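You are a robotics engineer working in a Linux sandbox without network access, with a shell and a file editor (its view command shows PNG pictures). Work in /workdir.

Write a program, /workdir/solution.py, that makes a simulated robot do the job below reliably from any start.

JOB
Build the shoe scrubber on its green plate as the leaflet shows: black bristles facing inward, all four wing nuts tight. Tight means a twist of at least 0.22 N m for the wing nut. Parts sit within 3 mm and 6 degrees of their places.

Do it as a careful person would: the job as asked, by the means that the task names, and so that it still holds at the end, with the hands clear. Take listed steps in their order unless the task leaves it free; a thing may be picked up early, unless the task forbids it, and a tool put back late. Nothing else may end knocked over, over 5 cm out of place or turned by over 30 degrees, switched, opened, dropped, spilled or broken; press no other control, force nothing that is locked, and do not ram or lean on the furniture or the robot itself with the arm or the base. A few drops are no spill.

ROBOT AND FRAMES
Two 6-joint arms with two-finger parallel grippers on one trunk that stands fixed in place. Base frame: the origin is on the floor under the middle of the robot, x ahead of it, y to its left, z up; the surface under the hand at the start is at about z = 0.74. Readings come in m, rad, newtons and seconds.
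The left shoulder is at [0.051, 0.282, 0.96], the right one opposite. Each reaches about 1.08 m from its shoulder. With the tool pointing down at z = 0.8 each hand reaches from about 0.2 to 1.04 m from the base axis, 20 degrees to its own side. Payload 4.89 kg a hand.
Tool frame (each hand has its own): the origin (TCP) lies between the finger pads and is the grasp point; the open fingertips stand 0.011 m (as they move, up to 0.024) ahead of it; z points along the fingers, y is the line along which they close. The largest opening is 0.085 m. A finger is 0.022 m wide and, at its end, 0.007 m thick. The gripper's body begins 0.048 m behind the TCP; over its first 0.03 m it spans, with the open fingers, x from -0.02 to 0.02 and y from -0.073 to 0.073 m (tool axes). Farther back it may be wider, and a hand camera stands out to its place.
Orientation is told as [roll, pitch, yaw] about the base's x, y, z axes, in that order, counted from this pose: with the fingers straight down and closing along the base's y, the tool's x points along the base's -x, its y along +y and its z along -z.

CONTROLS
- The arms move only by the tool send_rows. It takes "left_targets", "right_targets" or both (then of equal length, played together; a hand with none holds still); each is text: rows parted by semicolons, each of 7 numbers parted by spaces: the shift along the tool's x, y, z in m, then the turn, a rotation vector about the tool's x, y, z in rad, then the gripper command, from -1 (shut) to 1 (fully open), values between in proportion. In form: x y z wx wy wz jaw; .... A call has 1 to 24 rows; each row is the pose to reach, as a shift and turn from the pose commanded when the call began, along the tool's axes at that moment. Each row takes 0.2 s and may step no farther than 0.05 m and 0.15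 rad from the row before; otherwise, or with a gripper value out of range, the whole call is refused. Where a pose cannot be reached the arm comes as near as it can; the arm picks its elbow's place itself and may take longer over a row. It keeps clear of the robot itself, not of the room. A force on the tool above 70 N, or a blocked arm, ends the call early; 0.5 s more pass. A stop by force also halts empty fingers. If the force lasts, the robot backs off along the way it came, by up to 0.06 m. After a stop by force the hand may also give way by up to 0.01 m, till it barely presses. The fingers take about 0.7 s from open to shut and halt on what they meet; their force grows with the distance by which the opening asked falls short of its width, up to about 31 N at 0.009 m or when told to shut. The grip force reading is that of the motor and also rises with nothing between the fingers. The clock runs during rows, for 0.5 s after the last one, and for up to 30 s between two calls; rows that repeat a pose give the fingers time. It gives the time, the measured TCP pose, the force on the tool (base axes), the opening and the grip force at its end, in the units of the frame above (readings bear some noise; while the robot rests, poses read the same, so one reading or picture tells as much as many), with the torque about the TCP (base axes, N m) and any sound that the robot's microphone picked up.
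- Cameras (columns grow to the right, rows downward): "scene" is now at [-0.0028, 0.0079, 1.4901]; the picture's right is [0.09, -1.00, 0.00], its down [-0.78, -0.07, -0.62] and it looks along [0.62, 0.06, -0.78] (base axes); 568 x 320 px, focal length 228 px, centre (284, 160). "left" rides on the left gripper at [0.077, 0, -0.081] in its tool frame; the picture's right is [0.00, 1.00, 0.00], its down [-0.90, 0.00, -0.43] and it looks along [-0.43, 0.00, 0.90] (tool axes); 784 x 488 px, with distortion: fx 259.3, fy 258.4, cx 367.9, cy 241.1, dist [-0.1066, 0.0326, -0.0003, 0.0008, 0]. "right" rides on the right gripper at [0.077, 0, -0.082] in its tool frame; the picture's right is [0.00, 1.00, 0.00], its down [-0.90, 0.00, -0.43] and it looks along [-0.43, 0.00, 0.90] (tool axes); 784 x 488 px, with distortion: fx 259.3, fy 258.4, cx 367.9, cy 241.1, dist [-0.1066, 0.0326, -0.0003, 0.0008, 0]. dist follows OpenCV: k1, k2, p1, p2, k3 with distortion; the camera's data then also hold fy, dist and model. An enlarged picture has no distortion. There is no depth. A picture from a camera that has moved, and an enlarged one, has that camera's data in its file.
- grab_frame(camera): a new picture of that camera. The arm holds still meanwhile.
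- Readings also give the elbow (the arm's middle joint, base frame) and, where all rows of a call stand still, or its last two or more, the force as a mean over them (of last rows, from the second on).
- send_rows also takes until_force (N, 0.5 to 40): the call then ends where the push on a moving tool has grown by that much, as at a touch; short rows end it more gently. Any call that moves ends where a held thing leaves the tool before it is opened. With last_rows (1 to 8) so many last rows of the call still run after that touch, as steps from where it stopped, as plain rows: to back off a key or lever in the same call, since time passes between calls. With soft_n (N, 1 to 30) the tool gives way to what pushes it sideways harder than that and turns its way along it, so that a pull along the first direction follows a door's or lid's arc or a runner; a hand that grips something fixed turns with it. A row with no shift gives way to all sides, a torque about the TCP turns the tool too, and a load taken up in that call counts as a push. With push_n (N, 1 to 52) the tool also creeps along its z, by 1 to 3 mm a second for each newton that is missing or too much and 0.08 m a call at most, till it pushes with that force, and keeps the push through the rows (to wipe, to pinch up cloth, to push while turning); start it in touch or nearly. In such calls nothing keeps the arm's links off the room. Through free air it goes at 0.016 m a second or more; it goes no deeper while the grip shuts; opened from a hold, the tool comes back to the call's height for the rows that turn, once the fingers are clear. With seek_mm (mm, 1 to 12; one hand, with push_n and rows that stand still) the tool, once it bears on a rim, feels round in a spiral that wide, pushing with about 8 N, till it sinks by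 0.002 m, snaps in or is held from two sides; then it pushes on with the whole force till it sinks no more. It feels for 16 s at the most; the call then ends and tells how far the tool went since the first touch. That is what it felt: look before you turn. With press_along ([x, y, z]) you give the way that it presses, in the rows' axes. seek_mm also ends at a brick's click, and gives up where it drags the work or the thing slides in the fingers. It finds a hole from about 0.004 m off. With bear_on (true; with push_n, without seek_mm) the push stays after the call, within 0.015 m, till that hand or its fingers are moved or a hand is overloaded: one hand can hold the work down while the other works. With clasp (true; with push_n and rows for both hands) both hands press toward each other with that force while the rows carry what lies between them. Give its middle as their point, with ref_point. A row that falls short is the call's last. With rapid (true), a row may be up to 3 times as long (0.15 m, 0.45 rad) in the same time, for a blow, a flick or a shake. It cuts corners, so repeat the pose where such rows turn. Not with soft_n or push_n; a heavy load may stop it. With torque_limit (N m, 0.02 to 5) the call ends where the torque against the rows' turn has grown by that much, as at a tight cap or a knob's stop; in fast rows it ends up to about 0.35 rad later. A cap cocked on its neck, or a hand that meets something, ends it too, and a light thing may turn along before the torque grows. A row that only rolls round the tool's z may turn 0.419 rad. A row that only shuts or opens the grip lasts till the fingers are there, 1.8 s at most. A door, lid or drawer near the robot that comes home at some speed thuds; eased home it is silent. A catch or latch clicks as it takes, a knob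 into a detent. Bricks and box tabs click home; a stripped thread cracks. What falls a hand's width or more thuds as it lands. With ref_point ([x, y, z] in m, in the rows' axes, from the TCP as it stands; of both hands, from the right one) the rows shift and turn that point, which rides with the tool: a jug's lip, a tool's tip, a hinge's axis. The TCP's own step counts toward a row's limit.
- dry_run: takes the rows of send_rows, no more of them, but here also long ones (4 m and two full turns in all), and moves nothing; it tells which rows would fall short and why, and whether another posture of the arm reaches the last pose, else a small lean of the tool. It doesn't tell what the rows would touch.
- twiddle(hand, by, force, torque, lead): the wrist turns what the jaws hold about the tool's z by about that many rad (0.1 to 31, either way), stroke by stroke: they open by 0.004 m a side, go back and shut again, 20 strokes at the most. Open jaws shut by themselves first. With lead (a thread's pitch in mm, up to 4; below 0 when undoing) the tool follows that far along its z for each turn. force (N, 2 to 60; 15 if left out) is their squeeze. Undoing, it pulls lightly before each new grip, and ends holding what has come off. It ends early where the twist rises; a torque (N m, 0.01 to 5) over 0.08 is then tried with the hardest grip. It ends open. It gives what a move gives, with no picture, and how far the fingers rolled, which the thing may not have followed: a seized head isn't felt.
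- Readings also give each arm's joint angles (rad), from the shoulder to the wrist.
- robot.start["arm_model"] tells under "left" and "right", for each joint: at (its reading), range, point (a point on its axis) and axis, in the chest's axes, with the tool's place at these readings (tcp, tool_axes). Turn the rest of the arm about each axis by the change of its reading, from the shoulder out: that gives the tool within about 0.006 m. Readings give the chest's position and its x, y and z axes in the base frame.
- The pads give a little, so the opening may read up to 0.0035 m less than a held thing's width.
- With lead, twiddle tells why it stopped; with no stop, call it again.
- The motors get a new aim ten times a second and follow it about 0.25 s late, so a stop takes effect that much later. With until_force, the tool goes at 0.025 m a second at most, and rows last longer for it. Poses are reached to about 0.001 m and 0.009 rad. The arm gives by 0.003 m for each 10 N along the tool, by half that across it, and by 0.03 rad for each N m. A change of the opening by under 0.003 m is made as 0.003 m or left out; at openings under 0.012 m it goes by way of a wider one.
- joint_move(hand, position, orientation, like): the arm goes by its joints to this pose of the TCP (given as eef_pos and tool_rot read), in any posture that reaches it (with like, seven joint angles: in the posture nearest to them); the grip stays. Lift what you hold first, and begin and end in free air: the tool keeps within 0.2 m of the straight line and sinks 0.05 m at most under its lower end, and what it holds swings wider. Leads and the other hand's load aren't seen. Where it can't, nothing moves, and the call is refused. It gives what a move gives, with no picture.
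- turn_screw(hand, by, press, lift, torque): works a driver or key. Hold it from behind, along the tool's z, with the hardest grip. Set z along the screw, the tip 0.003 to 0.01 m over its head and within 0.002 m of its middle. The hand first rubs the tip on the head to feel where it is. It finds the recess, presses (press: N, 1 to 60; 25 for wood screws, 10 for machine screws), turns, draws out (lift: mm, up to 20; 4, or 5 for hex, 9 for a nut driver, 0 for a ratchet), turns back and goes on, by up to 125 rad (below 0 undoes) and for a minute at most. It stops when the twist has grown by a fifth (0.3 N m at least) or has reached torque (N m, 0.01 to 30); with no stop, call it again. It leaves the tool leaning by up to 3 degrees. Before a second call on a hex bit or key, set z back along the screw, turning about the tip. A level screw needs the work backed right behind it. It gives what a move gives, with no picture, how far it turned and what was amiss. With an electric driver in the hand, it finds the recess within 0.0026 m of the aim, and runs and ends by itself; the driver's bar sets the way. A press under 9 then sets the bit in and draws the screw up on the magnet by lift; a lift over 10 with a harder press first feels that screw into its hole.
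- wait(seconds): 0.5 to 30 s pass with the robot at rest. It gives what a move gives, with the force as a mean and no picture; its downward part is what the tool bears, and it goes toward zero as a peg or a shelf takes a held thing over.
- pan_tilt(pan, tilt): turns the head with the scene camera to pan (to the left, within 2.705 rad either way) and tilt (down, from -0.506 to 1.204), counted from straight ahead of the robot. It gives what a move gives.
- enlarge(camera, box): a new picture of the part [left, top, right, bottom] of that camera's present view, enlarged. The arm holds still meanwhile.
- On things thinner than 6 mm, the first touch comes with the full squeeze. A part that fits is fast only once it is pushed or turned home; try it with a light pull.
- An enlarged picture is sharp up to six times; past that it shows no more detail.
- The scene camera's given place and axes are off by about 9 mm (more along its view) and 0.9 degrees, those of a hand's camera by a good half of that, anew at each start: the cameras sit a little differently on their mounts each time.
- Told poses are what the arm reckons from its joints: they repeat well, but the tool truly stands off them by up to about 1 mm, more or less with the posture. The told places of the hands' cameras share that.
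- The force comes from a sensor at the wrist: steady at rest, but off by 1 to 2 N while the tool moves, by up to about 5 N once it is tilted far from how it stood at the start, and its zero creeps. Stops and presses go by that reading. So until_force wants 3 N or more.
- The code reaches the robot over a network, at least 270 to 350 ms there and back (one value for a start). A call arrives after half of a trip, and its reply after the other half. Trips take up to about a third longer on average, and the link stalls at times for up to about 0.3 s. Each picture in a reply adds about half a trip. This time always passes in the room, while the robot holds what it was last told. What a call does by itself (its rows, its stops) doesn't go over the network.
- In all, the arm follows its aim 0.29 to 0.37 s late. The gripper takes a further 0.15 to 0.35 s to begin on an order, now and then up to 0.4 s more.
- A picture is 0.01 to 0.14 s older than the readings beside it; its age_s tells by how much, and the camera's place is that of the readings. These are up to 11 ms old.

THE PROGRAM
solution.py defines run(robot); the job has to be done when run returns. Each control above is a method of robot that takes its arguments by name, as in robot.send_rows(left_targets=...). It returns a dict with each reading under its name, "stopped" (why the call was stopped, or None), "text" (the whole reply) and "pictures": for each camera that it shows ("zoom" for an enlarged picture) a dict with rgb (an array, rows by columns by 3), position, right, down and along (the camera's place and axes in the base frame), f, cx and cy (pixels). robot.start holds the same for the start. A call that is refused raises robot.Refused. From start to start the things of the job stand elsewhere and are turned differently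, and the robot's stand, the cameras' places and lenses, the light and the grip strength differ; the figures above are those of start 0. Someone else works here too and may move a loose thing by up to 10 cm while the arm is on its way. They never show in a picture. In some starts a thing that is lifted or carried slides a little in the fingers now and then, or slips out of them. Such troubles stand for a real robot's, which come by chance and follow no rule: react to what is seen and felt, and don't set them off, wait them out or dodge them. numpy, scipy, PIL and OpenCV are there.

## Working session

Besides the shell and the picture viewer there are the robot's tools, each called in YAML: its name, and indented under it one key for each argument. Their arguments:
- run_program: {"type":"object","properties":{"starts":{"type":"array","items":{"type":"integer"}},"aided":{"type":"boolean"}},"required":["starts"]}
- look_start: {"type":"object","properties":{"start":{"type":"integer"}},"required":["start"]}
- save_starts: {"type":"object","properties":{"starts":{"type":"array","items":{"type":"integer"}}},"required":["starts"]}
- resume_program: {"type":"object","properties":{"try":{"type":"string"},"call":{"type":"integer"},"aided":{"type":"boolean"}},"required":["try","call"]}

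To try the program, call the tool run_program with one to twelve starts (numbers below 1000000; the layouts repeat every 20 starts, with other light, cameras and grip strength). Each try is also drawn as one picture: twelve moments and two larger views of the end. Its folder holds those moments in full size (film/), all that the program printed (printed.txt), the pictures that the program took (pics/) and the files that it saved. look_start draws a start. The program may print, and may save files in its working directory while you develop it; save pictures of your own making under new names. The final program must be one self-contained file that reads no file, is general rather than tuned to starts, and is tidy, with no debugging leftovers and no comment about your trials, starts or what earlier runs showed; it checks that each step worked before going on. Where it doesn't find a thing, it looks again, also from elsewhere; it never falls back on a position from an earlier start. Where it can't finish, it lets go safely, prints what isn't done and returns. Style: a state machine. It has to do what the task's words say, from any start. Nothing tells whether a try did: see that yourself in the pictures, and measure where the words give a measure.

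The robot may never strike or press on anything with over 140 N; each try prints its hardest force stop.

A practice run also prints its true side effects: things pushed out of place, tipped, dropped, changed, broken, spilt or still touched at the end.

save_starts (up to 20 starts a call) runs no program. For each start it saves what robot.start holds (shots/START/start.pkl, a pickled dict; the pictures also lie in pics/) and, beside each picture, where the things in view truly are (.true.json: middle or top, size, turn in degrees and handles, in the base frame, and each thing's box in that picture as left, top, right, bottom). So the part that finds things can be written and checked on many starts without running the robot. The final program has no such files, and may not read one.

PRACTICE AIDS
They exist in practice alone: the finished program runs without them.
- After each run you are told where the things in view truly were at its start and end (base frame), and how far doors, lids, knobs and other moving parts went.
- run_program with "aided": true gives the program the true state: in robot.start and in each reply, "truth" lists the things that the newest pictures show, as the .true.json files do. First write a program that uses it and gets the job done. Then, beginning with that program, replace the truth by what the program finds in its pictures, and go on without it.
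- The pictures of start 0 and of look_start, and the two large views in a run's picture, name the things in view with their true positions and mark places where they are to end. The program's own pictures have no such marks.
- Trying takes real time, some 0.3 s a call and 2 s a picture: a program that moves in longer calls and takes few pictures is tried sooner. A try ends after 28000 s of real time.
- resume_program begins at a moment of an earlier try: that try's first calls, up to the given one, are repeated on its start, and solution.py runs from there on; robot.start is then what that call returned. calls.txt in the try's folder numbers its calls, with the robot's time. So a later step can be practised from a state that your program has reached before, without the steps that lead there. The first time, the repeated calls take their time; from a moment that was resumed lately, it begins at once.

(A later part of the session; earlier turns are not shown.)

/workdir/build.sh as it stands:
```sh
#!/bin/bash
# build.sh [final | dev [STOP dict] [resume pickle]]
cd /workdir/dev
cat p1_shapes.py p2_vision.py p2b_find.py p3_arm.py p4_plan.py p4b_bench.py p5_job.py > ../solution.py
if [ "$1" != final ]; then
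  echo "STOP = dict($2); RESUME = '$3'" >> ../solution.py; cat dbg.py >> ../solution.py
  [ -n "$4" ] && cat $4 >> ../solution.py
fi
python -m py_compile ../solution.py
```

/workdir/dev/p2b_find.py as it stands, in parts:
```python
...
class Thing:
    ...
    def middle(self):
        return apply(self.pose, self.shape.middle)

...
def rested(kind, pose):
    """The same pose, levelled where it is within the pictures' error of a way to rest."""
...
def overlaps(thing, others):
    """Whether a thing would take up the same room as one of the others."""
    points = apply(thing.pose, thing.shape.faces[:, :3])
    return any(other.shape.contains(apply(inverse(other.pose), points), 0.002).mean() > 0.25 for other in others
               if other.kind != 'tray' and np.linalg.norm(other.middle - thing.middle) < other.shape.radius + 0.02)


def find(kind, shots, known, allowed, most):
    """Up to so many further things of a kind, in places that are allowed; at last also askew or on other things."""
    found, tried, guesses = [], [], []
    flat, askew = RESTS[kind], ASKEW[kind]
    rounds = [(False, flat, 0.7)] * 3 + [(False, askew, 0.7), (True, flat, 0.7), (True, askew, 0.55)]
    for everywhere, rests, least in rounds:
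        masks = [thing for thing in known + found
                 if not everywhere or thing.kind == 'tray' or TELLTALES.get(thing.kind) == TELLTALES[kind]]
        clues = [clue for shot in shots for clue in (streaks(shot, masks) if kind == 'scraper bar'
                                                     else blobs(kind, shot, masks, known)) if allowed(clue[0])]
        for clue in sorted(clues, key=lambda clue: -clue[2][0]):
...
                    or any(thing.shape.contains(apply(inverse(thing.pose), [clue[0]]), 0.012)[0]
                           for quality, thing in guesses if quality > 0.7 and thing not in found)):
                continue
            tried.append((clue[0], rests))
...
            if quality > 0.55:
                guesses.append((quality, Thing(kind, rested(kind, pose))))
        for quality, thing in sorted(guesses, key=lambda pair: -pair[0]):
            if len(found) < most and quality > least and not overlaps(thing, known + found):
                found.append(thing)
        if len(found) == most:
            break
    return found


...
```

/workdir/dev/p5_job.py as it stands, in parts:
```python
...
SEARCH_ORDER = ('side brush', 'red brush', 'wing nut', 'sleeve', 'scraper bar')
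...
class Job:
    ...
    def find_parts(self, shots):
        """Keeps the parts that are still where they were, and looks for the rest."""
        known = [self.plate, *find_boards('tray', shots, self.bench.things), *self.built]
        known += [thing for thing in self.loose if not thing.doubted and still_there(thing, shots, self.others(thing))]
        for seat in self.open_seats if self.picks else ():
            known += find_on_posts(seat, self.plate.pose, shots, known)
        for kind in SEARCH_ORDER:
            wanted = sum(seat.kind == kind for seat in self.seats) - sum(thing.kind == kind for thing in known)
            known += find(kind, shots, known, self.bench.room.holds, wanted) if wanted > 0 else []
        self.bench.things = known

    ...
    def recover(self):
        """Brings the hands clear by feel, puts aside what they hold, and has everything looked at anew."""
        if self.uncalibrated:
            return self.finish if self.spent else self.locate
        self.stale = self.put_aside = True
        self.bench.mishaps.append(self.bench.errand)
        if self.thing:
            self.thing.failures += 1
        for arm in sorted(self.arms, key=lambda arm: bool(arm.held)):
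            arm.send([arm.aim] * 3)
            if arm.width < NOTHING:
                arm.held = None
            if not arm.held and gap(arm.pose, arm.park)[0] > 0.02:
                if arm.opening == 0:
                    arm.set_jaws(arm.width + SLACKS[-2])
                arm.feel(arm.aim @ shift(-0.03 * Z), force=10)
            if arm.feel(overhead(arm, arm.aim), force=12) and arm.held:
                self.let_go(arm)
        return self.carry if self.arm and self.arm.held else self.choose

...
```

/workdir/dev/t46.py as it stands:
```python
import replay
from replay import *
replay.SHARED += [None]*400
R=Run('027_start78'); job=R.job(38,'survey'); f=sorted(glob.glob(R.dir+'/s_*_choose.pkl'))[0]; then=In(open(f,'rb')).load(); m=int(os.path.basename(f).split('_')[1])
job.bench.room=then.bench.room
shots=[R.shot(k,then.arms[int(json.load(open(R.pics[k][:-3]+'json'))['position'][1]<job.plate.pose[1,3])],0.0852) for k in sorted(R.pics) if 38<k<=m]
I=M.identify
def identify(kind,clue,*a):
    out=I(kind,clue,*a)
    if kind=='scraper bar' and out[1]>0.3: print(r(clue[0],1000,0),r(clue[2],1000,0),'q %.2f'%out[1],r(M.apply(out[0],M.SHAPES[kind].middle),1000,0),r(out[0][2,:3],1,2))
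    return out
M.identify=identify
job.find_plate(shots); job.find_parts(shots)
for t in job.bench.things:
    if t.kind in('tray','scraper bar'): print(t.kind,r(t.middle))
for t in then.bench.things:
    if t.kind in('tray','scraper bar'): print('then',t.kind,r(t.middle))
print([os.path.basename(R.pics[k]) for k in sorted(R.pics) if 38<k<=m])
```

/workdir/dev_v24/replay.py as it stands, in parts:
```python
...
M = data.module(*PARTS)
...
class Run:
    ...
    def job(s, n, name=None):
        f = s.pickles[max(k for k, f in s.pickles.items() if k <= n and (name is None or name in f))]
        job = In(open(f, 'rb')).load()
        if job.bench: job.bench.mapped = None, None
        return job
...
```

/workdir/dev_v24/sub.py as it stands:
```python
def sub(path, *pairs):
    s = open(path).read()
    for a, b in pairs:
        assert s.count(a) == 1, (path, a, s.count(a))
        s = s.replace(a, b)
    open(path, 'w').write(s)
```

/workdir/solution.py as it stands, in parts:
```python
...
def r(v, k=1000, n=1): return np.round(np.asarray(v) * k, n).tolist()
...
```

```bash
cd /workdir/dev; python - <<'EOF'
from sub import sub
sub('p2b_find.py', ("""def find(kind, shots, known, allowed, most):
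    \"\"\"Up to so many further things of a kind, in places that are allowed; at last also askew or on other things.\"\"\"
""", """def find(kind, shots, known, doubted, allowed, most):
    \"\"\"Up to so many further things of a kind, in places that are allowed; at last also askew or on other things.

    A match counts for less where a doubted thing was taken to be.
    \"\"\"
"""),
("""                guesses.append((quality, Thing(kind, rested(kind, pose))))
""", """                guess = Thing(kind, rested(kind, pose))
                guesses.append((quality - 0.15 * overlaps(guess, doubted), guess))
"""))
sub('p5_job.py', ("""        for kind in SEARCH_ORDER:
            wanted =""", """        doubted = [thing for thing in self.loose if thing.doubted]
        for kind in SEARCH_ORDER:
            wanted ="""),
("find(kind, shots, known, self.bench.room.holds, wanted)", "find(kind, shots, known, doubted, self.bench.room.holds, wanted)"),
("""            self.thing.failures += 1
""", """            self.thing.failures += 1
            self.thing.doubted |= self.thing.failures > 2
"""))
EOF
cat >> t46.py <<'EOF'
M.identify=I
for t in job.bench.things:
    if t.kind=='scraper bar' and t.middle[0]<0.5: t.doubted=True
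job.find_parts(shots)
print('again',[r(t.middle) for t in job.bench.things if t.kind=='scraper bar'], len(job.bench.things))
EOF
OMP_NUM_THREADS=1 python t46.py | tail -2; cd ..; ./build.sh final; awk 'length>120' solution.py; sed -n '/^def identify/,/^MAP_X/p;/^def find(/,/^def find_on_posts/p' solution.py
```

```text
['055_zoom.png', '058_zoom.png', '060_zoom.png', '063_zoom.png', '067_zoom.png', '069_zoom.png', '072_zoom.png', '074_zoom.png']
again [[619.8, 330.3, 764.6], [620.1, -420.6, 765.1]] 18
def identify(kind, clue, shots, known, rests):
    """The likeliest pose of a thing that lies at a clue in one of these ways, and how well the pictures bear it out."""
    place, way, (length, breadth) = clue
    shape, screens = SHAPES[kind], screens_of(known)
    if kind in SMALL:
        yaws = np.arange(0, PI if kind == 'sleeve' else 2 * PI, PI / 12)
        reach = [np.arange(-r, r, 0.0015) for r in (max(0.009, v / 2 - 0.005) for v in (length, breadth))]
    else:
        yaws = way + (np.array([0, -0.025, 0.025]) if kind == 'scraper bar' else
                      np.array([0, -0.05, 0.05, -0.1, 0.1]) if length > 2.2 * breadth else np.arange(0, PI, 0.06))
        along = (0.23 - length) / 2 if kind == 'scraper bar' else 0.012 + abs(length - 0.135) / 2
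        reach = [np.arange(-along, along, 0.0025), np.arange(-0.027, 0.027, 0.0015)]
    shifts = apply(turn(way * Z), grid(*reach, [0]))
    ends = place + np.outer([-1, 1], [np.cos(way), np.sin(way), 0]) * shape.radius
    shots = [shot for shot in shots if shot.sees(np.linspace(*ends, 5)).sum() > 1]
    if not shots:
        return None, 0
    best = max(shots, key=lambda shot: shot.sees(np.linspace(*ends, 9)).sum()
               - np.linalg.norm((place - shot.told[:3, 3])[:2]))
    levels, counts = np.unique(top_of(known, place + shifts).round(3), return_counts=True)
    levels = levels[np.argsort(-counts)[:2]]
    poses = [resting(kind, turn(yaw * Z) @ rest, place, level) for level in levels
             for k, rest in enumerate(rests) for yaw in (yaws[:1] if (kind, k) == ('sleeve', 0) else yaws)]
    tries = [settle(kind, pose, shots, screens)
             for score, pose in search(shape, poses, shifts, best, 4 + len(poses) // 200) if score > 0.2]
    return max(tries, key=lambda pair: pair[1], default=(None, 0))


def examine(thing, shots, known):
    """A roughly known thing's pose from close views, and how well they bear it out."""
    kind, middle = thing.kind, thing.shape.middle
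    size = {'scraper bar': (0.21, 0), 'sleeve': (0, 0), 'wing nut': (0, 0)}.get(kind, (0.135, 0))
    tries = [settle(kind, thing.pose @ about(middle, roll * X), shots, screens_of(known)) for roll in (0, 0.17, -0.17)]
    clue = thing.middle, np.arctan2(*thing.pose[1::-1, 0]), size
    tries.append(identify(kind, clue, shots, known, RESTS[kind]))
    if kind in SMALL and max(quality for _, quality in tries) < 0.7:
        tries.append(identify(kind, clue, shots, known, ASKEW[kind]))
    tries = [(rested(kind, pose), quality) for pose, quality in tries if quality > 0]
    return max(tries, key=lambda pair: pair[1] + 0.04 * (pair[0][2, 2] > 0.9999), default=(thing.pose, 0))


MAP_X, MAP_Y = np.arange(0.1, 1.3, 0.004), np.arange(-0.8, 0.85, 0.004)
def find(kind, shots, known, doubted, allowed, most):
    """Up to so many further things of a kind, in places that are allowed; at last also askew or on other things.

    A match counts for less where a doubted thing was taken to be.
    """
    found, tried, guesses = [], [], []
    flat, askew = RESTS[kind], ASKEW[kind]
    rounds = [(False, flat, 0.7)] * 3 + [(False, askew, 0.7), (True, flat, 0.7), (True, askew, 0.55)]
    for everywhere, rests, least in rounds:
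        masks = [thing for thing in known + found
                 if not everywhere or thing.kind == 'tray' or TELLTALES.get(thing.kind) == TELLTALES[kind]]
        clues = [clue for shot in shots for clue in (streaks(shot, masks) if kind == 'scraper bar'
                                                     else blobs(kind, shot, masks, known)) if allowed(clue[0])]
        for clue in sorted(clues, key=lambda clue: -clue[2][0]):
            if (any(np.linalg.norm(clue[0] - place) < 0.006 for place, ways in tried if ways is rests)
                    or any(thing.shape.contains(apply(inverse(thing.pose), [clue[0]]), 0.012)[0]
                           for quality, thing in guesses if quality > 0.7 and thing not in found)):
                continue
            tried.append((clue[0], rests))
            pose, quality = identify(kind, clue, shots, known + found, rests)
            if quality > 0.55:
                guess = Thing(kind, rested(kind, pose))
                guesses.append((quality - 0.15 * overlaps(guess, doubted), guess))
        for quality, thing in sorted(guesses, key=lambda pair: -pair[0]):
            if len(found) < most and quality > least and not overlaps(thing, known + found):
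                found.append(thing)
        if len(found) == most:
            break
    return found


def find_on_posts(seat, plate, shots, known):
```

```bash
cd /workdir; ls; mkdir -p dev_v25; cp dev/*.py dev_v25/; ./build.sh final; cp solution.py dev_v25/solution_final.py; wc solution.py; python -m py_compile solution.py && echo ok; head -60 solution.py
```

```text
__pycache__
build.sh
dev
dev_v19
dev_v20
dev_v21
dev_v22
dev_v23
dev_v24
lay.py
pics
runs
shots
solution.py
start0
  1959  13089 103744 solution.py
ok
"""Builds the shoe scrubber: red brushes, scraper bars, sleeves, side brushes, wing nuts.

Poses are 4 x 4 matrices in the base frame, lengths are metres (shapes are drawn in mm).
"""
from contextlib import suppress
from functools import cached_property, lru_cache
from itertools import product

import cv2
import numpy as np
from scipy.optimize import least_squares
from scipy.spatial import cKDTree
from scipy.spatial.transform import Rotation

MM = 0.001
PI = np.pi
X, Y, Z = np.eye(3)
TABLE = 0.74


class Trouble(Exception):
    """A step did not go as planned; the state machine decides what to do about it."""


# ---------------------------------------------------------------- poses

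def frame(rotation=np.eye(3), place=(0, 0, 0)):
    pose = np.eye(4)
    pose[:3, :3], pose[:3, 3] = rotation, place
    return pose


def shift(*place):
    return frame(place=np.ravel(place))


def turn(vector):
    return frame(Rotation.from_rotvec(vector).as_matrix())


def apply(pose, points):
    return np.asarray(points) @ pose[:3, :3].T + pose[:3, 3]


def inverse(pose):
    return np.linalg.inv(pose)


def twist(pose):
    """Shift and rotation vector of a pose, as six numbers."""
    return np.r_[pose[:3, 3], Rotation.from_matrix(pose[:3, :3]).as_rotvec()]


def untwist(six):
    return shift(six[:3]) @ turn(six[3:])


def gap(a, b):
    """Distance and angle between two poses."""
    six = twist(inverse(a) @ b)
```

run_program:
  starts: [120,121,122,123,124,125,126,127,139]

```text
start 120: the program ran to its end; ended at 1958 s after 829 calls; force stops 0; side effects: none; picture: runs/030_start120/film.png
truly, at the start (base frame, m): green scrubber plate middle [0.612, 0.112, 0.789], turned -92.0 degrees; red bottom brush middle [0.672, 0.282, 0.769], turned -90.0 degrees; red bottom brush middle [0.672, 0.346, 0.769], turned -90.0 degrees; red bottom brush middle [0.672, 0.41, 0.769], turned -90.0 degrees; scraper bar middle [0.708, 0.513, 0.765], turned 21.0 degrees; black side brush middle [0.672, -0.08, 0.764], turned -90.0 degrees; scraper bar middle [0.67, -0.27, 0.766], turned 0.0 degrees; black side brush middle [0.671, -0.188, 0.764], turned 75.0 degrees; spacer sleeve middle [0.359, 0.348, 0.755], turned -157.0 degrees; spacer sleeve middle [0.473, 0.358, 0.755], turned 9.0 degrees; spacer sleeve middle [0.466, 0.313, 0.755], turned -103.0 degrees; spacer sleeve middle [0.535, 0.394, 0.764], turned -105.0 degrees; wing nut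 middle [0.495, -0.203, 0.748], turned 13.0 degrees; wing nut middle [0.474, -0.14, 0.748], turned 91.0 degrees; wing nut middle [0.527, -0.327, 0.748], turned 149.0 degrees; wing nut middle [0.449, -0.258, 0.748], turned 109.0 degrees
truly, at the end (base frame, m): green scrubber plate middle [0.612, 0.112, 0.789], turned -92.0 degrees; red bottom brush middle [0.615, 0.162, 0.77], turned -92.0 degrees; red bottom brush middle [0.612, 0.112, 0.77], turned -92.0 degrees; red bottom brush middle [0.61, 0.062, 0.77], turned -92.0 degrees; scraper bar middle [0.696, 0.109, 0.775], turned 88.0 degrees; black side brush middle [0.615, 0.192, 0.807], turned -92.0 degrees; scraper bar middle [0.529, 0.114, 0.775], turned 88.0 degrees; black side brush middle [0.609, 0.032, 0.807], turned 88.0 degrees; spacer sleeve middle [0.533, 0.208, 0.777], turned -173.0 degrees; spacer sleeve middle [0.691, 0.015, 0.777], turned -68.0 degrees; spacer sleeve middle [0.525, 0.022, 0.777], turned -138.0 degrees; spacer sleeve middle [0.699, 0.202, 0.777], turned 177.0 degrees; wing nut middle [0.533, 0.208, 0.833], turned 152.0 degrees; wing nut middle [0.526, 0.022, 0.833], turned -178.0 degrees; wing nut middle [0.692, 0.016, 0.833], turned 179.0 degrees; wing nut middle [0.698, 0.202, 0.833], turned 153.0 degrees
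red brush built in
red brush built in
red brush built in
scraper bar built in
scraper bar built in
sleeve built in
sleeve built in
sleeve built in
sleeve built in
verify: the side brush is not home
side brush built in
verify: the side brush is not home
side brush built in
wing nut built in
wing nut built in
wing nut built in
wing nut built in
The shoe scrubber is built.

start 121: the program ran to its end; ended at 2269 s after 918 calls; force stops 0; side effects: none; picture: runs/030_start121/film.png
truly, at the start (base frame, m): green scrubber plate middle [0.61, 0.006, 0.789], turned -91.0 degrees; red bottom brush middle [0.683, 0.193, 0.769], turned -85.0 degrees; red bottom brush middle [0.678, 0.257, 0.769], turned -85.0 degrees; red bottom brush middle [0.673, 0.321, 0.769], turned -85.0 degrees; scraper bar middle [0.665, 0.39, 0.766], turned 5.0 degrees; black side brush middle [0.672, -0.179, 0.764], turned -90.0 degrees; scraper bar middle [0.76, -0.431, 0.746], turned -179.0 degrees; black side brush middle [0.715, -0.28, 0.764], turned 107.0 degrees; spacer sleeve middle [0.523, 0.283, 0.764], turned 166.0 degrees; spacer sleeve middle [0.409, 0.184, 0.755], turned 164.0 degrees; spacer sleeve middle [0.409, 0.263, 0.755], turned -107.0 degrees; spacer sleeve middle [0.469, 0.313, 0.755], turned -5.0 degrees; wing nut middle [0.49, -0.205, 0.748], turned -32.0 degrees; wing nut middle [0.449, -0.29, 0.748], turned -168.0 degrees; wing nut middle [0.518, -0.424, 0.748], turned -146.0 degrees; wing nut middle [0.471, -0.364, 0.748], turned 108.0 degrees
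truly, at the end (base frame, m): green scrubber plate middle [0.609, 0.006, 0.789], turned -91.0 degrees; red bottom brush middle [0.608, -0.044, 0.77], turned -91.0 degrees; red bottom brush middle [0.61, 0.006, 0.77], turned -91.0 degrees; red bottom brush middle [0.61, 0.057, 0.77], turned -92.0 degrees; scraper bar middle [0.693, 0.004, 0.775], turned -91.0 degrees; black side brush middle [0.612, 0.085, 0.807], turned -91.0 degrees; scraper bar middle [0.527, 0.008, 0.775], turned -92.0 degrees; black side brush middle [0.608, -0.073, 0.807], turned 89.0 degrees; spacer sleeve middle [0.695, 0.097, 0.777], turned 149.0 degrees; spacer sleeve middle [0.529, 0.101, 0.777], turned 164.0 degrees; spacer sleeve middle [0.69, -0.089, 0.777], turned -145.0 degrees; spacer sleeve middle [0.524, -0.085, 0.777], turned -36.0 degrees; wing nut middle [0.524, -0.085, 0.833], turned -134.0 degrees; wing nut middle [0.695, 0.097, 0.833], turned -44.0 degrees; wing nut middle [0.529, 0.101, 0.833], turned -103.0 degrees; wing nut middle [0.69, -0.089, 0.833], turned -11.0 degrees
insert: stopped in row 13 (left hand): the held thing left the tool; the commanded pose is now the measured one
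red brush built in
red brush built in
red brush built in
scraper bar built in
scraper bar built in
sleeve built in
sleeve built in
sleeve built in
sleeve built in
side brush built in
side brush built in
wing nut built in
wing nut built in
wing nut built in
set_down: stopped in row 6 (left hand): the held thing left the tool; the commanded pose is now the measured one
wing nut built in
The shoe scrubber is built.

start 122: the program ran to its end; ended at 1945 s after 794 calls; force stops 0; side effects: none; picture: runs/030_start122/film.png
truly, at the start (base frame, m): green scrubber plate middle [0.691, 0.067, 0.789], turned 3.0 degrees; red bottom brush middle [0.772, 0.232, 0.769], turned -90.0 degrees; red bottom brush middle [0.772, 0.296, 0.769], turned -90.0 degrees; red bottom brush middle [0.772, 0.36, 0.769], turned -90.0 degrees; scraper bar middle [0.831, 0.442, 0.766], turned 179.0 degrees; black side brush middle [0.772, -0.129, 0.764], turned -90.0 degrees; scraper bar middle [0.797, -0.338, 0.766], turned -157.0 degrees; black side brush middle [0.85, -0.222, 0.764], turned -106.0 degrees; spacer sleeve middle [0.482, 0.243, 0.755], turned 23.0 degrees; spacer sleeve middle [0.558, 0.273, 0.755], turned 150.0 degrees; spacer sleeve middle [0.571, 0.409, 0.749], turned 96.0 degrees; spacer sleeve middle [0.605, 0.335, 0.764], turned -160.0 degrees; wing nut middle [0.554, -0.128, 0.748], turned -166.0 degrees; wing nut middle [0.554, -0.315, 0.748], turned -145.0 degrees; wing nut middle [0.619, -0.24, 0.757], turned -125.0 degrees; wing nut middle [0.63, -0.313, 0.76], turned 0.0 degrees
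truly, at the end (base frame, m): green scrubber plate middle [0.691, 0.067, 0.789], turned 3.0 degrees; red bottom brush middle [0.74, 0.069, 0.77], turned -177.0 degrees; red bottom brush middle [0.641, 0.064, 0.77], turned -177.0 degrees; red bottom brush middle [0.691, 0.066, 0.77], turned -177.0 degrees; scraper bar middle [0.686, 0.149, 0.775], turned -177.0 degrees; black side brush middle [0.77, 0.071, 0.807], turned -177.0 degrees; scraper bar middle [0.695, -0.016, 0.775], turned -177.0 degrees; black side brush middle [0.611, 0.062, 0.807], turned 3.0 degrees; spacer sleeve middle [0.602, -0.022, 0.777], turned -4.0 degrees; spacer sleeve middle [0.593, 0.144, 0.777], turned 142.0 degrees; spacer sleeve middle [0.788, -0.012, 0.777], turned 145.0 degrees; spacer sleeve middle [0.779, 0.154, 0.777], turned -156.0 degrees; wing nut middle [0.788, -0.011, 0.833], turned 171.0 degrees; wing nut middle [0.779, 0.155, 0.833], turned 80.0 degrees; wing nut middle [0.602, -0.021, 0.833], turned 85.0 degrees; wing nut middle [0.593, 0.145, 0.833], turned 84.0 degrees
pick: the red brush has moved
red brush built in
red brush built in
red brush built in
scraper bar built in
scraper bar built in
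sleeve built in
sleeve built in
sleeve built in
sleeve built in
side brush built in
side brush built in
wing nut built in
wing nut built in
wing nut built in
wing nut built in
The shoe scrubber is built.

start 123: the program ran to its end; ended at 2015 s after 808 calls; force stops 0; side effects: none; picture: runs/030_start123/film.png
truly, at the start (base frame, m): green scrubber plate middle [0.636, 0.057, 0.789], turned -84.0 degrees; red bottom brush middle [0.672, 0.232, 0.769], turned -90.0 degrees; red bottom brush middle [0.672, 0.296, 0.769], turned -90.0 degrees; red bottom brush middle [0.672, 0.36, 0.769], turned -90.0 degrees; scraper bar middle [0.717, 0.404, 0.766], turned -1.0 degrees; black side brush middle [0.672, -0.13, 0.764], turned -90.0 degrees; scraper bar middle [0.765, -0.384, 0.746], turned 179.0 degrees; black side brush middle [0.672, -0.22, 0.764], turned -90.0 degrees; spacer sleeve middle [0.369, 0.276, 0.755], turned 131.0 degrees; spacer sleeve middle [0.57, 0.417, 0.764], turned 20.0 degrees; spacer sleeve middle [0.46, 0.308, 0.755], turned 137.0 degrees; spacer sleeve middle [0.534, 0.406, 0.764], turned -170.0 degrees; wing nut middle [0.44, -0.162, 0.748], turned 57.0 degrees; wing nut middle [0.458, -0.344, 0.748], turned 6.0 degrees; wing nut middle [0.493, -0.255, 0.748], turned 179.0 degrees; wing nut middle [0.457, -0.219, 0.748], turned -3.0 degrees
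truly, at the end (base frame, m): green scrubber plate middle [0.636, 0.057, 0.789], turned -84.0 degrees; red bottom brush middle [0.631, 0.106, 0.77], turned -84.0 degrees; red bottom brush middle [0.641, 0.007, 0.77], turned -84.0 degrees; red bottom brush middle [0.635, 0.057, 0.77], turned -84.0 degrees; scraper bar middle [0.718, 0.065, 0.775], turned -84.0 degrees; black side brush middle [0.644, -0.022, 0.807], turned 96.0 degrees; scraper bar middle [0.553, 0.049, 0.775], turned -84.0 degrees; black side brush middle [0.627, 0.136, 0.807], turned -84.0 degrees; spacer sleeve middle [0.728, -0.028, 0.777], turned 107.0 degrees; spacer sleeve middle [0.709, 0.157, 0.777], turned -19.0 degrees; spacer sleeve middle [0.563, -0.045, 0.777], turned 113.0 degrees; spacer sleeve middle [0.544, 0.14, 0.777], turned 89.0 degrees; wing nut middle [0.709, 0.158, 0.833], turned 146.0 degrees; wing nut middle [0.562, -0.044, 0.833], turned -4.0 degrees; wing nut middle [0.728, -0.027, 0.833], turned 129.0 degrees; wing nut middle [0.544, 0.141, 0.833], turned -34.0 degrees
red brush built in
red brush built in
red brush built in
scraper bar built in
scraper bar built in
sleeve built in
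sleeve built in
sleeve built in
sleeve built in
side brush built in
side brush built in
wing nut built in
wing nut built in
wing nut built in
wing nut built in
The shoe scrubber is built.

start 124: the program ran to its end; ended at 1923 s after 774 calls; force stops 0; side effects: none; picture: runs/030_start124/film.png
truly, at the start (base frame, m): green scrubber plate middle [0.696, 0.112, 0.789], turned -6.0 degrees; red bottom brush middle [0.822, 0.282, 0.769], turned -90.0 degrees; red bottom brush middle [0.822, 0.346, 0.769], turned -90.0 degrees; red bottom brush middle [0.822, 0.41, 0.769], turned -90.0 degrees; scraper bar middle [0.817, 0.465, 0.766], turned -177.0 degrees; black side brush middle [0.822, -0.079, 0.764], turned -90.0 degrees; scraper bar middle [0.821, -0.302, 0.765], turned -53.0 degrees; black side brush middle [0.915, -0.149, 0.764], turned -91.0 degrees; spacer sleeve middle [0.613, 0.285, 0.755], turned 89.0 degrees; spacer sleeve middle [0.657, 0.348, 0.764], turned 78.0 degrees; spacer sleeve middle [0.609, 0.338, 0.755], turned 79.0 degrees; spacer sleeve middle [0.556, 0.31, 0.755], turned -138.0 degrees; wing nut middle [0.628, -0.065, 0.748], turned -113.0 degrees; wing nut middle [0.625, -0.32, 0.748], turned 148.0 degrees; wing nut middle [0.585, -0.191, 0.748], turned 80.0 degrees; wing nut middle [0.618, -0.137, 0.748], turned -25.0 degrees
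truly, at the end (base frame, m): green scrubber plate middle [0.696, 0.112, 0.789], turned -6.0 degrees; red bottom brush middle [0.646, 0.116, 0.77], turned 174.0 degrees; red bottom brush middle [0.696, 0.111, 0.77], turned 174.0 degrees; red bottom brush middle [0.746, 0.106, 0.77], turned 174.0 degrees; scraper bar middle [0.706, 0.194, 0.775], turned 174.0 degrees; black side brush middle [0.617, 0.121, 0.807], turned -6.0 degrees; scraper bar middle [0.687, 0.029, 0.775], turned -6.0 degrees; black side brush middle [0.775, 0.103, 0.807], turned 174.0 degrees; spacer sleeve middle [0.798, 0.184, 0.777], turned 113.0 degrees; spacer sleeve middle [0.595, 0.039, 0.777], turned 56.0 degrees; spacer sleeve middle [0.613, 0.204, 0.777], turned 71.0 degrees; spacer sleeve middle [0.78, 0.019, 0.777], turned -159.0 degrees; wing nut middle [0.797, 0.184, 0.833], turned 149.0 degrees; wing nut middle [0.595, 0.039, 0.833], turned 135.0 degrees; wing nut middle [0.613, 0.204, 0.833], turned 94.0 degrees; wing nut middle [0.78, 0.019, 0.833], turned 178.0 degrees
red brush built in
red brush built in
red brush built in
scraper bar built in
scraper bar built in
sleeve built in
sleeve built in
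sleeve built in
sleeve built in
side brush built in
side brush built in
wing nut built in
wing nut built in
wing nut built in
wing nut built in
The shoe scrubber is built.

start 125: the program ran to its end; ended at 2007 s after 824 calls; force stops 0; side effects: none; picture: runs/030_start125/film.png
truly, at the start (base frame, m): green scrubber plate middle [0.735, -0.046, 0.789], turned -91.0 degrees; red bottom brush middle [0.778, 0.133, 0.769], turned -86.0 degrees; red bottom brush middle [0.774, 0.197, 0.769], turned -86.0 degrees; red bottom brush middle [0.769, 0.26, 0.769], turned -86.0 degrees; scraper bar middle [0.847, 0.357, 0.766], turned -160.0 degrees; black side brush middle [0.772, -0.245, 0.764], turned -102.0 degrees; scraper bar middle [0.77, -0.42, 0.766], turned 0.0 degrees; black side brush middle [0.872, -0.366, 0.764], turned 91.0 degrees; spacer sleeve middle [0.582, 0.196, 0.749], turned 93.0 degrees; spacer sleeve middle [0.664, 0.295, 0.764], turned -175.0 degrees; spacer sleeve middle [0.583, 0.176, 0.749], turned 98.0 degrees; spacer sleeve middle [0.636, 0.128, 0.764], turned -86.0 degrees; wing nut middle [0.57, -0.284, 0.748], turned -92.0 degrees; wing nut middle [0.553, -0.457, 0.748], turned 46.0 degrees; wing nut middle [0.534, -0.228, 0.748], turned -81.0 degrees; wing nut middle [0.612, -0.46, 0.748], turned -177.0 degrees
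truly, at the end (base frame, m): green scrubber plate middle [0.735, -0.046, 0.789], turned -91.0 degrees; red bottom brush middle [0.735, -0.097, 0.77], turned -91.0 degrees; red bottom brush middle [0.737, 0.004, 0.77], turned -91.0 degrees; red bottom brush middle [0.736, -0.046, 0.77], turned -91.0 degrees; scraper bar middle [0.819, -0.048, 0.775], turned 89.0 degrees; black side brush middle [0.737, 0.033, 0.807], turned -91.0 degrees; scraper bar middle [0.653, -0.045, 0.775], turned 89.0 degrees; black side brush middle [0.734, -0.126, 0.807], turned 89.0 degrees; spacer sleeve middle [0.65, -0.138, 0.777], turned -171.0 degrees; spacer sleeve middle [0.821, 0.045, 0.777], turned 170.0 degrees; spacer sleeve middle [0.817, -0.14, 0.777], turned 142.0 degrees; spacer sleeve middle [0.654, 0.048, 0.777], turned -100.0 degrees; wing nut middle [0.817, -0.141, 0.833], turned -11.0 degrees; wing nut middle [0.654, 0.048, 0.833], turned 78.0 degrees; wing nut middle [0.651, -0.138, 0.833], turned -10.0 degrees; wing nut middle [0.82, 0.045, 0.833], turned -42.0 degrees
red brush built in
red brush built in
red brush built in
scraper bar built in
scraper bar built in
sleeve built in
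sleeve built in
sleeve built in
sleeve built in
side brush built in
side brush built in
wing nut built in
wing nut built in
wing nut built in
wing nut built in
The shoe scrubber is built.

start 126: the program ran to its end; ended at 2127 s after 834 calls; force stops 0; side effects: none; picture: runs/030_start126/film.png
truly, at the start (base frame, m): green scrubber plate middle [0.57, 0.006, 0.789], turned -92.0 degrees; red bottom brush middle [0.622, 0.182, 0.769], turned -90.0 degrees; red bottom brush middle [0.622, 0.246, 0.769], turned -90.0 degrees; red bottom brush middle [0.622, 0.31, 0.769], turned -90.0 degrees; scraper bar middle [0.62, 0.38, 0.766], turned 0.0 degrees; black side brush middle [0.622, -0.18, 0.764], turned -90.0 degrees; scraper bar middle [0.62, -0.37, 0.766], turned 0.0 degrees; black side brush middle [0.622, -0.27, 0.764], turned -90.0 degrees; spacer sleeve middle [0.42, 0.344, 0.749], turned 96.0 degrees; spacer sleeve middle [0.379, 0.188, 0.755], turned 19.0 degrees; spacer sleeve middle [0.396, 0.367, 0.755], turned 49.0 degrees; spacer sleeve middle [0.359, 0.232, 0.755], turned 88.0 degrees; wing nut middle [0.433, -0.404, 0.748], turned 46.0 degrees; wing nut middle [0.382, -0.292, 0.748], turned 118.0 degrees; wing nut middle [0.464, -0.23, 0.757], turned 165.0 degrees; wing nut middle [0.425, -0.279, 0.748], turned 69.0 degrees
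truly, at the end (base frame, m): green scrubber plate middle [0.57, 0.006, 0.789], turned -92.0 degrees; red bottom brush middle [0.569, 0.007, 0.77], turned -92.0 degrees; red bottom brush middle [0.567, -0.044, 0.77], turned -92.0 degrees; red bottom brush middle [0.572, 0.056, 0.77], turned -92.0 degrees; scraper bar middle [0.487, 0.01, 0.775], turned -93.0 degrees; black side brush middle [0.573, 0.086, 0.807], turned -93.0 degrees; scraper bar middle [0.653, 0.002, 0.775], turned 87.0 degrees; black side brush middle [0.566, -0.073, 0.807], turned 87.0 degrees; spacer sleeve middle [0.483, -0.083, 0.777], turned -9.0 degrees; spacer sleeve middle [0.649, -0.09, 0.777], turned -27.0 degrees; spacer sleeve middle [0.491, 0.103, 0.777], turned 60.0 degrees; wing nut middle [0.491, 0.103, 0.833], turned -45.0 degrees; wing nut middle [0.656, 0.096, 0.833], turned 134.0 degrees; wing nut middle [0.483, -0.083, 0.833], turned 45.0 degrees
red brush built in
red brush built in
red brush built in
scraper bar built in
scraper bar built in
inspect: the sleeve is not where it was
sleeve built in
sleeve built in
sleeve built in
sleeve built in
side brush built in
side brush built in
wing nut built in
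wing nut built in
wing nut built in
wing nut built in
The shoe scrubber is built.

start 127: the program ran to its end; ended at 2056 s after 837 calls; force stops 0; side effects: none; picture: runs/030_start127/film.png
truly, at the start (base frame, m): green scrubber plate middle [0.797, 0.059, 0.789], turned -87.0 degrees; red bottom brush middle [0.822, 0.232, 0.769], turned -90.0 degrees; red bottom brush middle [0.822, 0.296, 0.769], turned -90.0 degrees; red bottom brush middle [0.918, 0.347, 0.769], turned 86.0 degrees; scraper bar middle [0.863, 0.428, 0.766], turned 174.0 degrees; black side brush middle [0.822, -0.13, 0.764], turned -90.0 degrees; scraper bar middle [0.844, -0.33, 0.766], turned -155.0 degrees; black side brush middle [0.822, -0.22, 0.764], turned -90.0 degrees; spacer sleeve middle [0.715, 0.362, 0.764], turned -78.0 degrees; spacer sleeve middle [0.703, 0.402, 0.764], turned 110.0 degrees; spacer sleeve middle [0.589, 0.409, 0.755], turned -138.0 degrees; spacer sleeve middle [0.629, 0.434, 0.755], turned 178.0 degrees; wing nut middle [0.618, -0.238, 0.748], turned -178.0 degrees; wing nut middle [0.587, -0.138, 0.748], turned -114.0 degrees; wing nut middle [0.612, -0.196, 0.748], turned 29.0 degrees; wing nut middle [0.685, -0.231, 0.757], turned 15.0 degrees
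truly, at the end (base frame, m): green scrubber plate middle [0.767, 0.06, 0.789], turned -87.0 degrees; red bottom brush middle [0.764, 0.11, 0.77], turned -87.0 degrees; red bottom brush middle [0.769, 0.01, 0.77], turned -87.0 degrees; red bottom brush middle [0.767, 0.06, 0.77], turned 93.0 degrees; scraper bar middle [0.684, 0.055, 0.775], turned 93.0 degrees; black side brush middle [0.764, 0.14, 0.807], turned -87.0 degrees; scraper bar middle [0.85, 0.065, 0.775], turned -87.0 degrees; black side brush middle [0.771, -0.019, 0.807], turned 93.0 degrees; spacer sleeve middle [0.689, -0.037, 0.777], turned -48.0 degrees; spacer sleeve middle [0.854, -0.029, 0.777], turned 99.0 degrees; spacer sleeve middle [0.846, 0.157, 0.777], turned -167.0 degrees; spacer sleeve middle [0.679, 0.149, 0.777], turned 148.0 degrees; wing nut middle [0.855, -0.029, 0.833], turned -10.0 degrees; wing nut middle [0.68, 0.149, 0.833], turned -40.0 degrees; wing nut middle [0.846, 0.157, 0.833], turned 85.0 degrees; wing nut middle [0.689, -0.037, 0.833], turned 85.0 degrees
red brush built in
red brush built in
red brush built in
scraper bar built in
scraper bar built in
sleeve built in
sleeve built in
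sleeve built in
sleeve built in
side brush built in
side brush built in
wing nut built in
wing nut built in
wing nut built in
wing nut built in
The shoe scrubber is built.

start 139: the program ran to its end; ended at 2015 s after 784 calls; force stops 0; side effects: none; picture: runs/030_start139/film.png
truly, at the start (base frame, m): green scrubber plate middle [0.615, 0.111, 0.789], turned -173.0 degrees; red bottom brush middle [0.722, 0.281, 0.769], turned -90.0 degrees; red bottom brush middle [0.722, 0.345, 0.769], turned -90.0 degrees; red bottom brush middle [0.723, 0.409, 0.769], turned -90.0 degrees; scraper bar middle [0.561, 0.541, 0.746], turned -177.0 degrees; black side brush middle [0.724, -0.075, 0.764], turned -90.0 degrees; scraper bar middle [0.804, -0.265, 0.766], turned 170.0 degrees; black side brush middle [0.724, -0.165, 0.764], turned -90.0 degrees; spacer sleeve middle [0.485, 0.297, 0.755], turned 48.0 degrees; spacer sleeve middle [0.467, 0.342, 0.755], turned 35.0 degrees; spacer sleeve middle [0.558, 0.329, 0.764], turned 56.0 degrees; spacer sleeve middle [0.411, 0.362, 0.755], turned -105.0 degrees; wing nut middle [0.506, -0.125, 0.748], turned -175.0 degrees; wing nut middle [0.518, -0.068, 0.748], turned 96.0 degrees; wing nut middle [0.585, -0.148, 0.757], turned 171.0 degrees; wing nut middle [0.569, -0.052, 0.757], turned -165.0 degrees
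truly, at the end (base frame, m): green scrubber plate middle [0.615, 0.111, 0.789], turned -173.0 degrees; red bottom brush middle [0.565, 0.104, 0.77], turned -173.0 degrees; red bottom brush middle [0.615, 0.111, 0.77], turned -172.0 degrees; red bottom brush middle [0.665, 0.117, 0.77], turned -173.0 degrees; scraper bar middle [0.605, 0.193, 0.775], turned 8.0 degrees; black side brush middle [0.694, 0.121, 0.807], turned -173.0 degrees; scraper bar middle [0.626, 0.029, 0.775], turned -173.0 degrees; black side brush middle [0.536, 0.1, 0.807], turned 7.0 degrees; spacer sleeve middle [0.534, 0.017, 0.777], turned 55.0 degrees; spacer sleeve middle [0.718, 0.04, 0.777], turned -2.0 degrees; spacer sleeve middle [0.696, 0.205, 0.777], turned 65.0 degrees; spacer sleeve middle [0.513, 0.181, 0.777], turned -127.0 degrees; wing nut middle [0.512, 0.181, 0.833], turned -32.0 degrees; wing nut middle [0.697, 0.205, 0.833], turned 148.0 degrees; wing nut middle [0.534, 0.017, 0.833], turned 11.0 degrees; wing nut middle [0.718, 0.04, 0.833], turned 132.0 degrees
red brush built in
red brush built in
red brush built in
scraper bar built in
scraper bar built in
sleeve built in
sleeve built in
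sleeve built in
sleeve built in
side brush built in
side brush built in
wing nut built in
wing nut built in
wing nut built in
wing nut built in
The shoe scrubber is built.
```

```bash
cd /workdir; ls runs/030_start126 runs/030_start126/film; cmp solution.py dev_v25/solution_final.py && echo same; tail -20 runs/030_start126/calls.txt
```

```text
runs/030_start126:
calls.txt
film
film.png
pics
printed.txt
solution.py

runs/030_start126/film:
00_0s.png
01_46s.png
02_98s.png
03_193s.png
04_306s.png
05_476s.png
06_771s.png
07_955s.png
08_1183s.png
09_1461s.png
10_1800s.png
11_2127s.png
same
815 2082.2 s send_rows
816 2084.4 s send_rows
817 2087.1 s send_rows
818 2089.1 s send_rows
819 2092.8 s send_rows
820 2094.7 s send_rows
821 2097.4 s send_rows
822 2099.5 s send_rows
823 2102.5 s send_rows
824 2104.0 s send_rows
825 2105.6 s send_rows
826 2107.0 s send_rows
827 2108.6 s send_rows
828 2110.0 s send_rows
829 2111.9 s send_rows
830 2113.3 s send_rows
831 2118.2 s send_rows
832 2120.1 s send_rows
833 2120.5 s enlarge
834 2127.1 s send_rows
```

View /workdir/runs/030_start126/film.png

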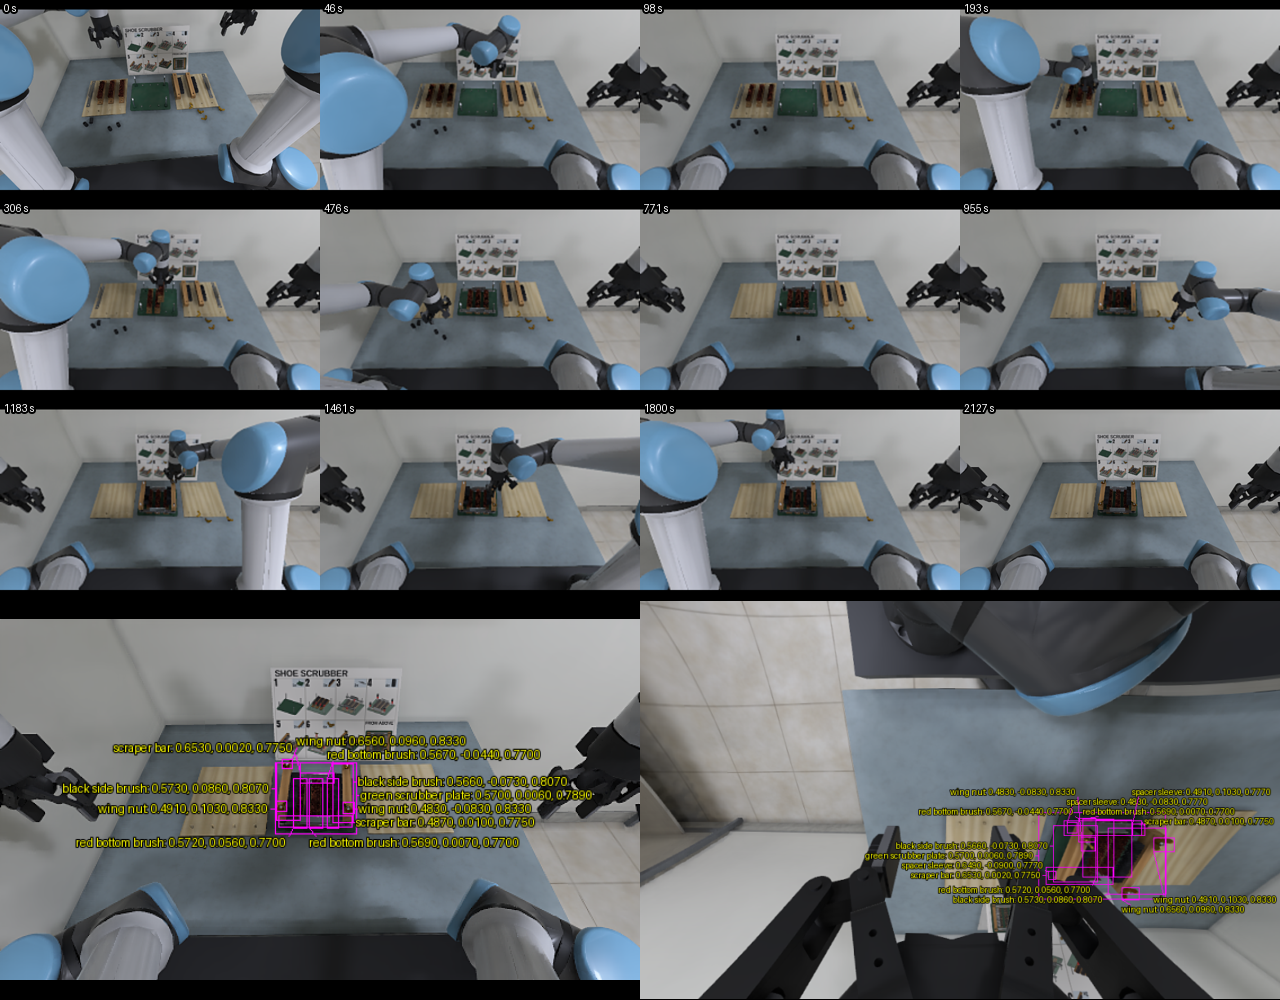

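```bash
cd /workdir; ls runs/030_start126/pics | grep png | tail -14; grep -n -E "twiddle|enlarge|grab" runs/030_start126/calls.txt | tail -20; cat dev/mont.py
```

```text
781_zoom.png
786_zoom.png
789_zoom.png
798_zoom.png
801_zoom.png
805_zoom.png
813_zoom.png
822_zoom.png
825_zoom.png
829_zoom.png
835_zoom.png
836_zoom.png
837_zoom.png
900_zoom.png
640:640 1609.4 s enlarge
643:643 1616.4 s enlarge
647:647 1627.9 s enlarge
653:653 1642.2 s enlarge
654:654 1642.7 s enlarge
655:655 1643.3 s enlarge
717:717 1802.6 s enlarge
722:722 1818.9 s enlarge
725:725 1826.1 s enlarge
734:734 1855.8 s enlarge
737:737 1863.0 s enlarge
741:741 1877.5 s enlarge
748:748 1898.9 s enlarge
757:757 1929.6 s enlarge
760:760 1936.5 s enlarge
764:764 1948.0 s enlarge
770:770 1961.8 s enlarge
771:771 1962.4 s enlarge
772:772 1963.1 s enlarge
833:833 2120.5 s enlarge
import sys
from PIL import Image, ImageDraw
def mont(files,cols=2,scale=1.0,out='/workdir/pics/a.png',rot=False):
    ims=[Image.open(f).convert('RGB') for f in files]
    if rot: ims=[m.rotate(180) for m in ims]
    w=int(max(m.width for m in ims)*scale); h=int(max(m.height for m in ims)*scale)
    W=Image.new('RGB',(w*cols,h*((len(ims)+cols-1)//cols)))
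    for i,m in enumerate(ims):
        m=m.resize((int(m.width*scale),int(m.height*scale)),Image.LANCZOS)
        ImageDraw.Draw(m).text((3,3),files[i].split('/')[-1],fill=(255,255,0))
        W.paste(m,((i%cols)*w,(i//cols)*h))
    W.save(out)
if __name__=='__main__':
    mont(sys.argv[3:],int(sys.argv[1]),float(sys.argv[2]))
```

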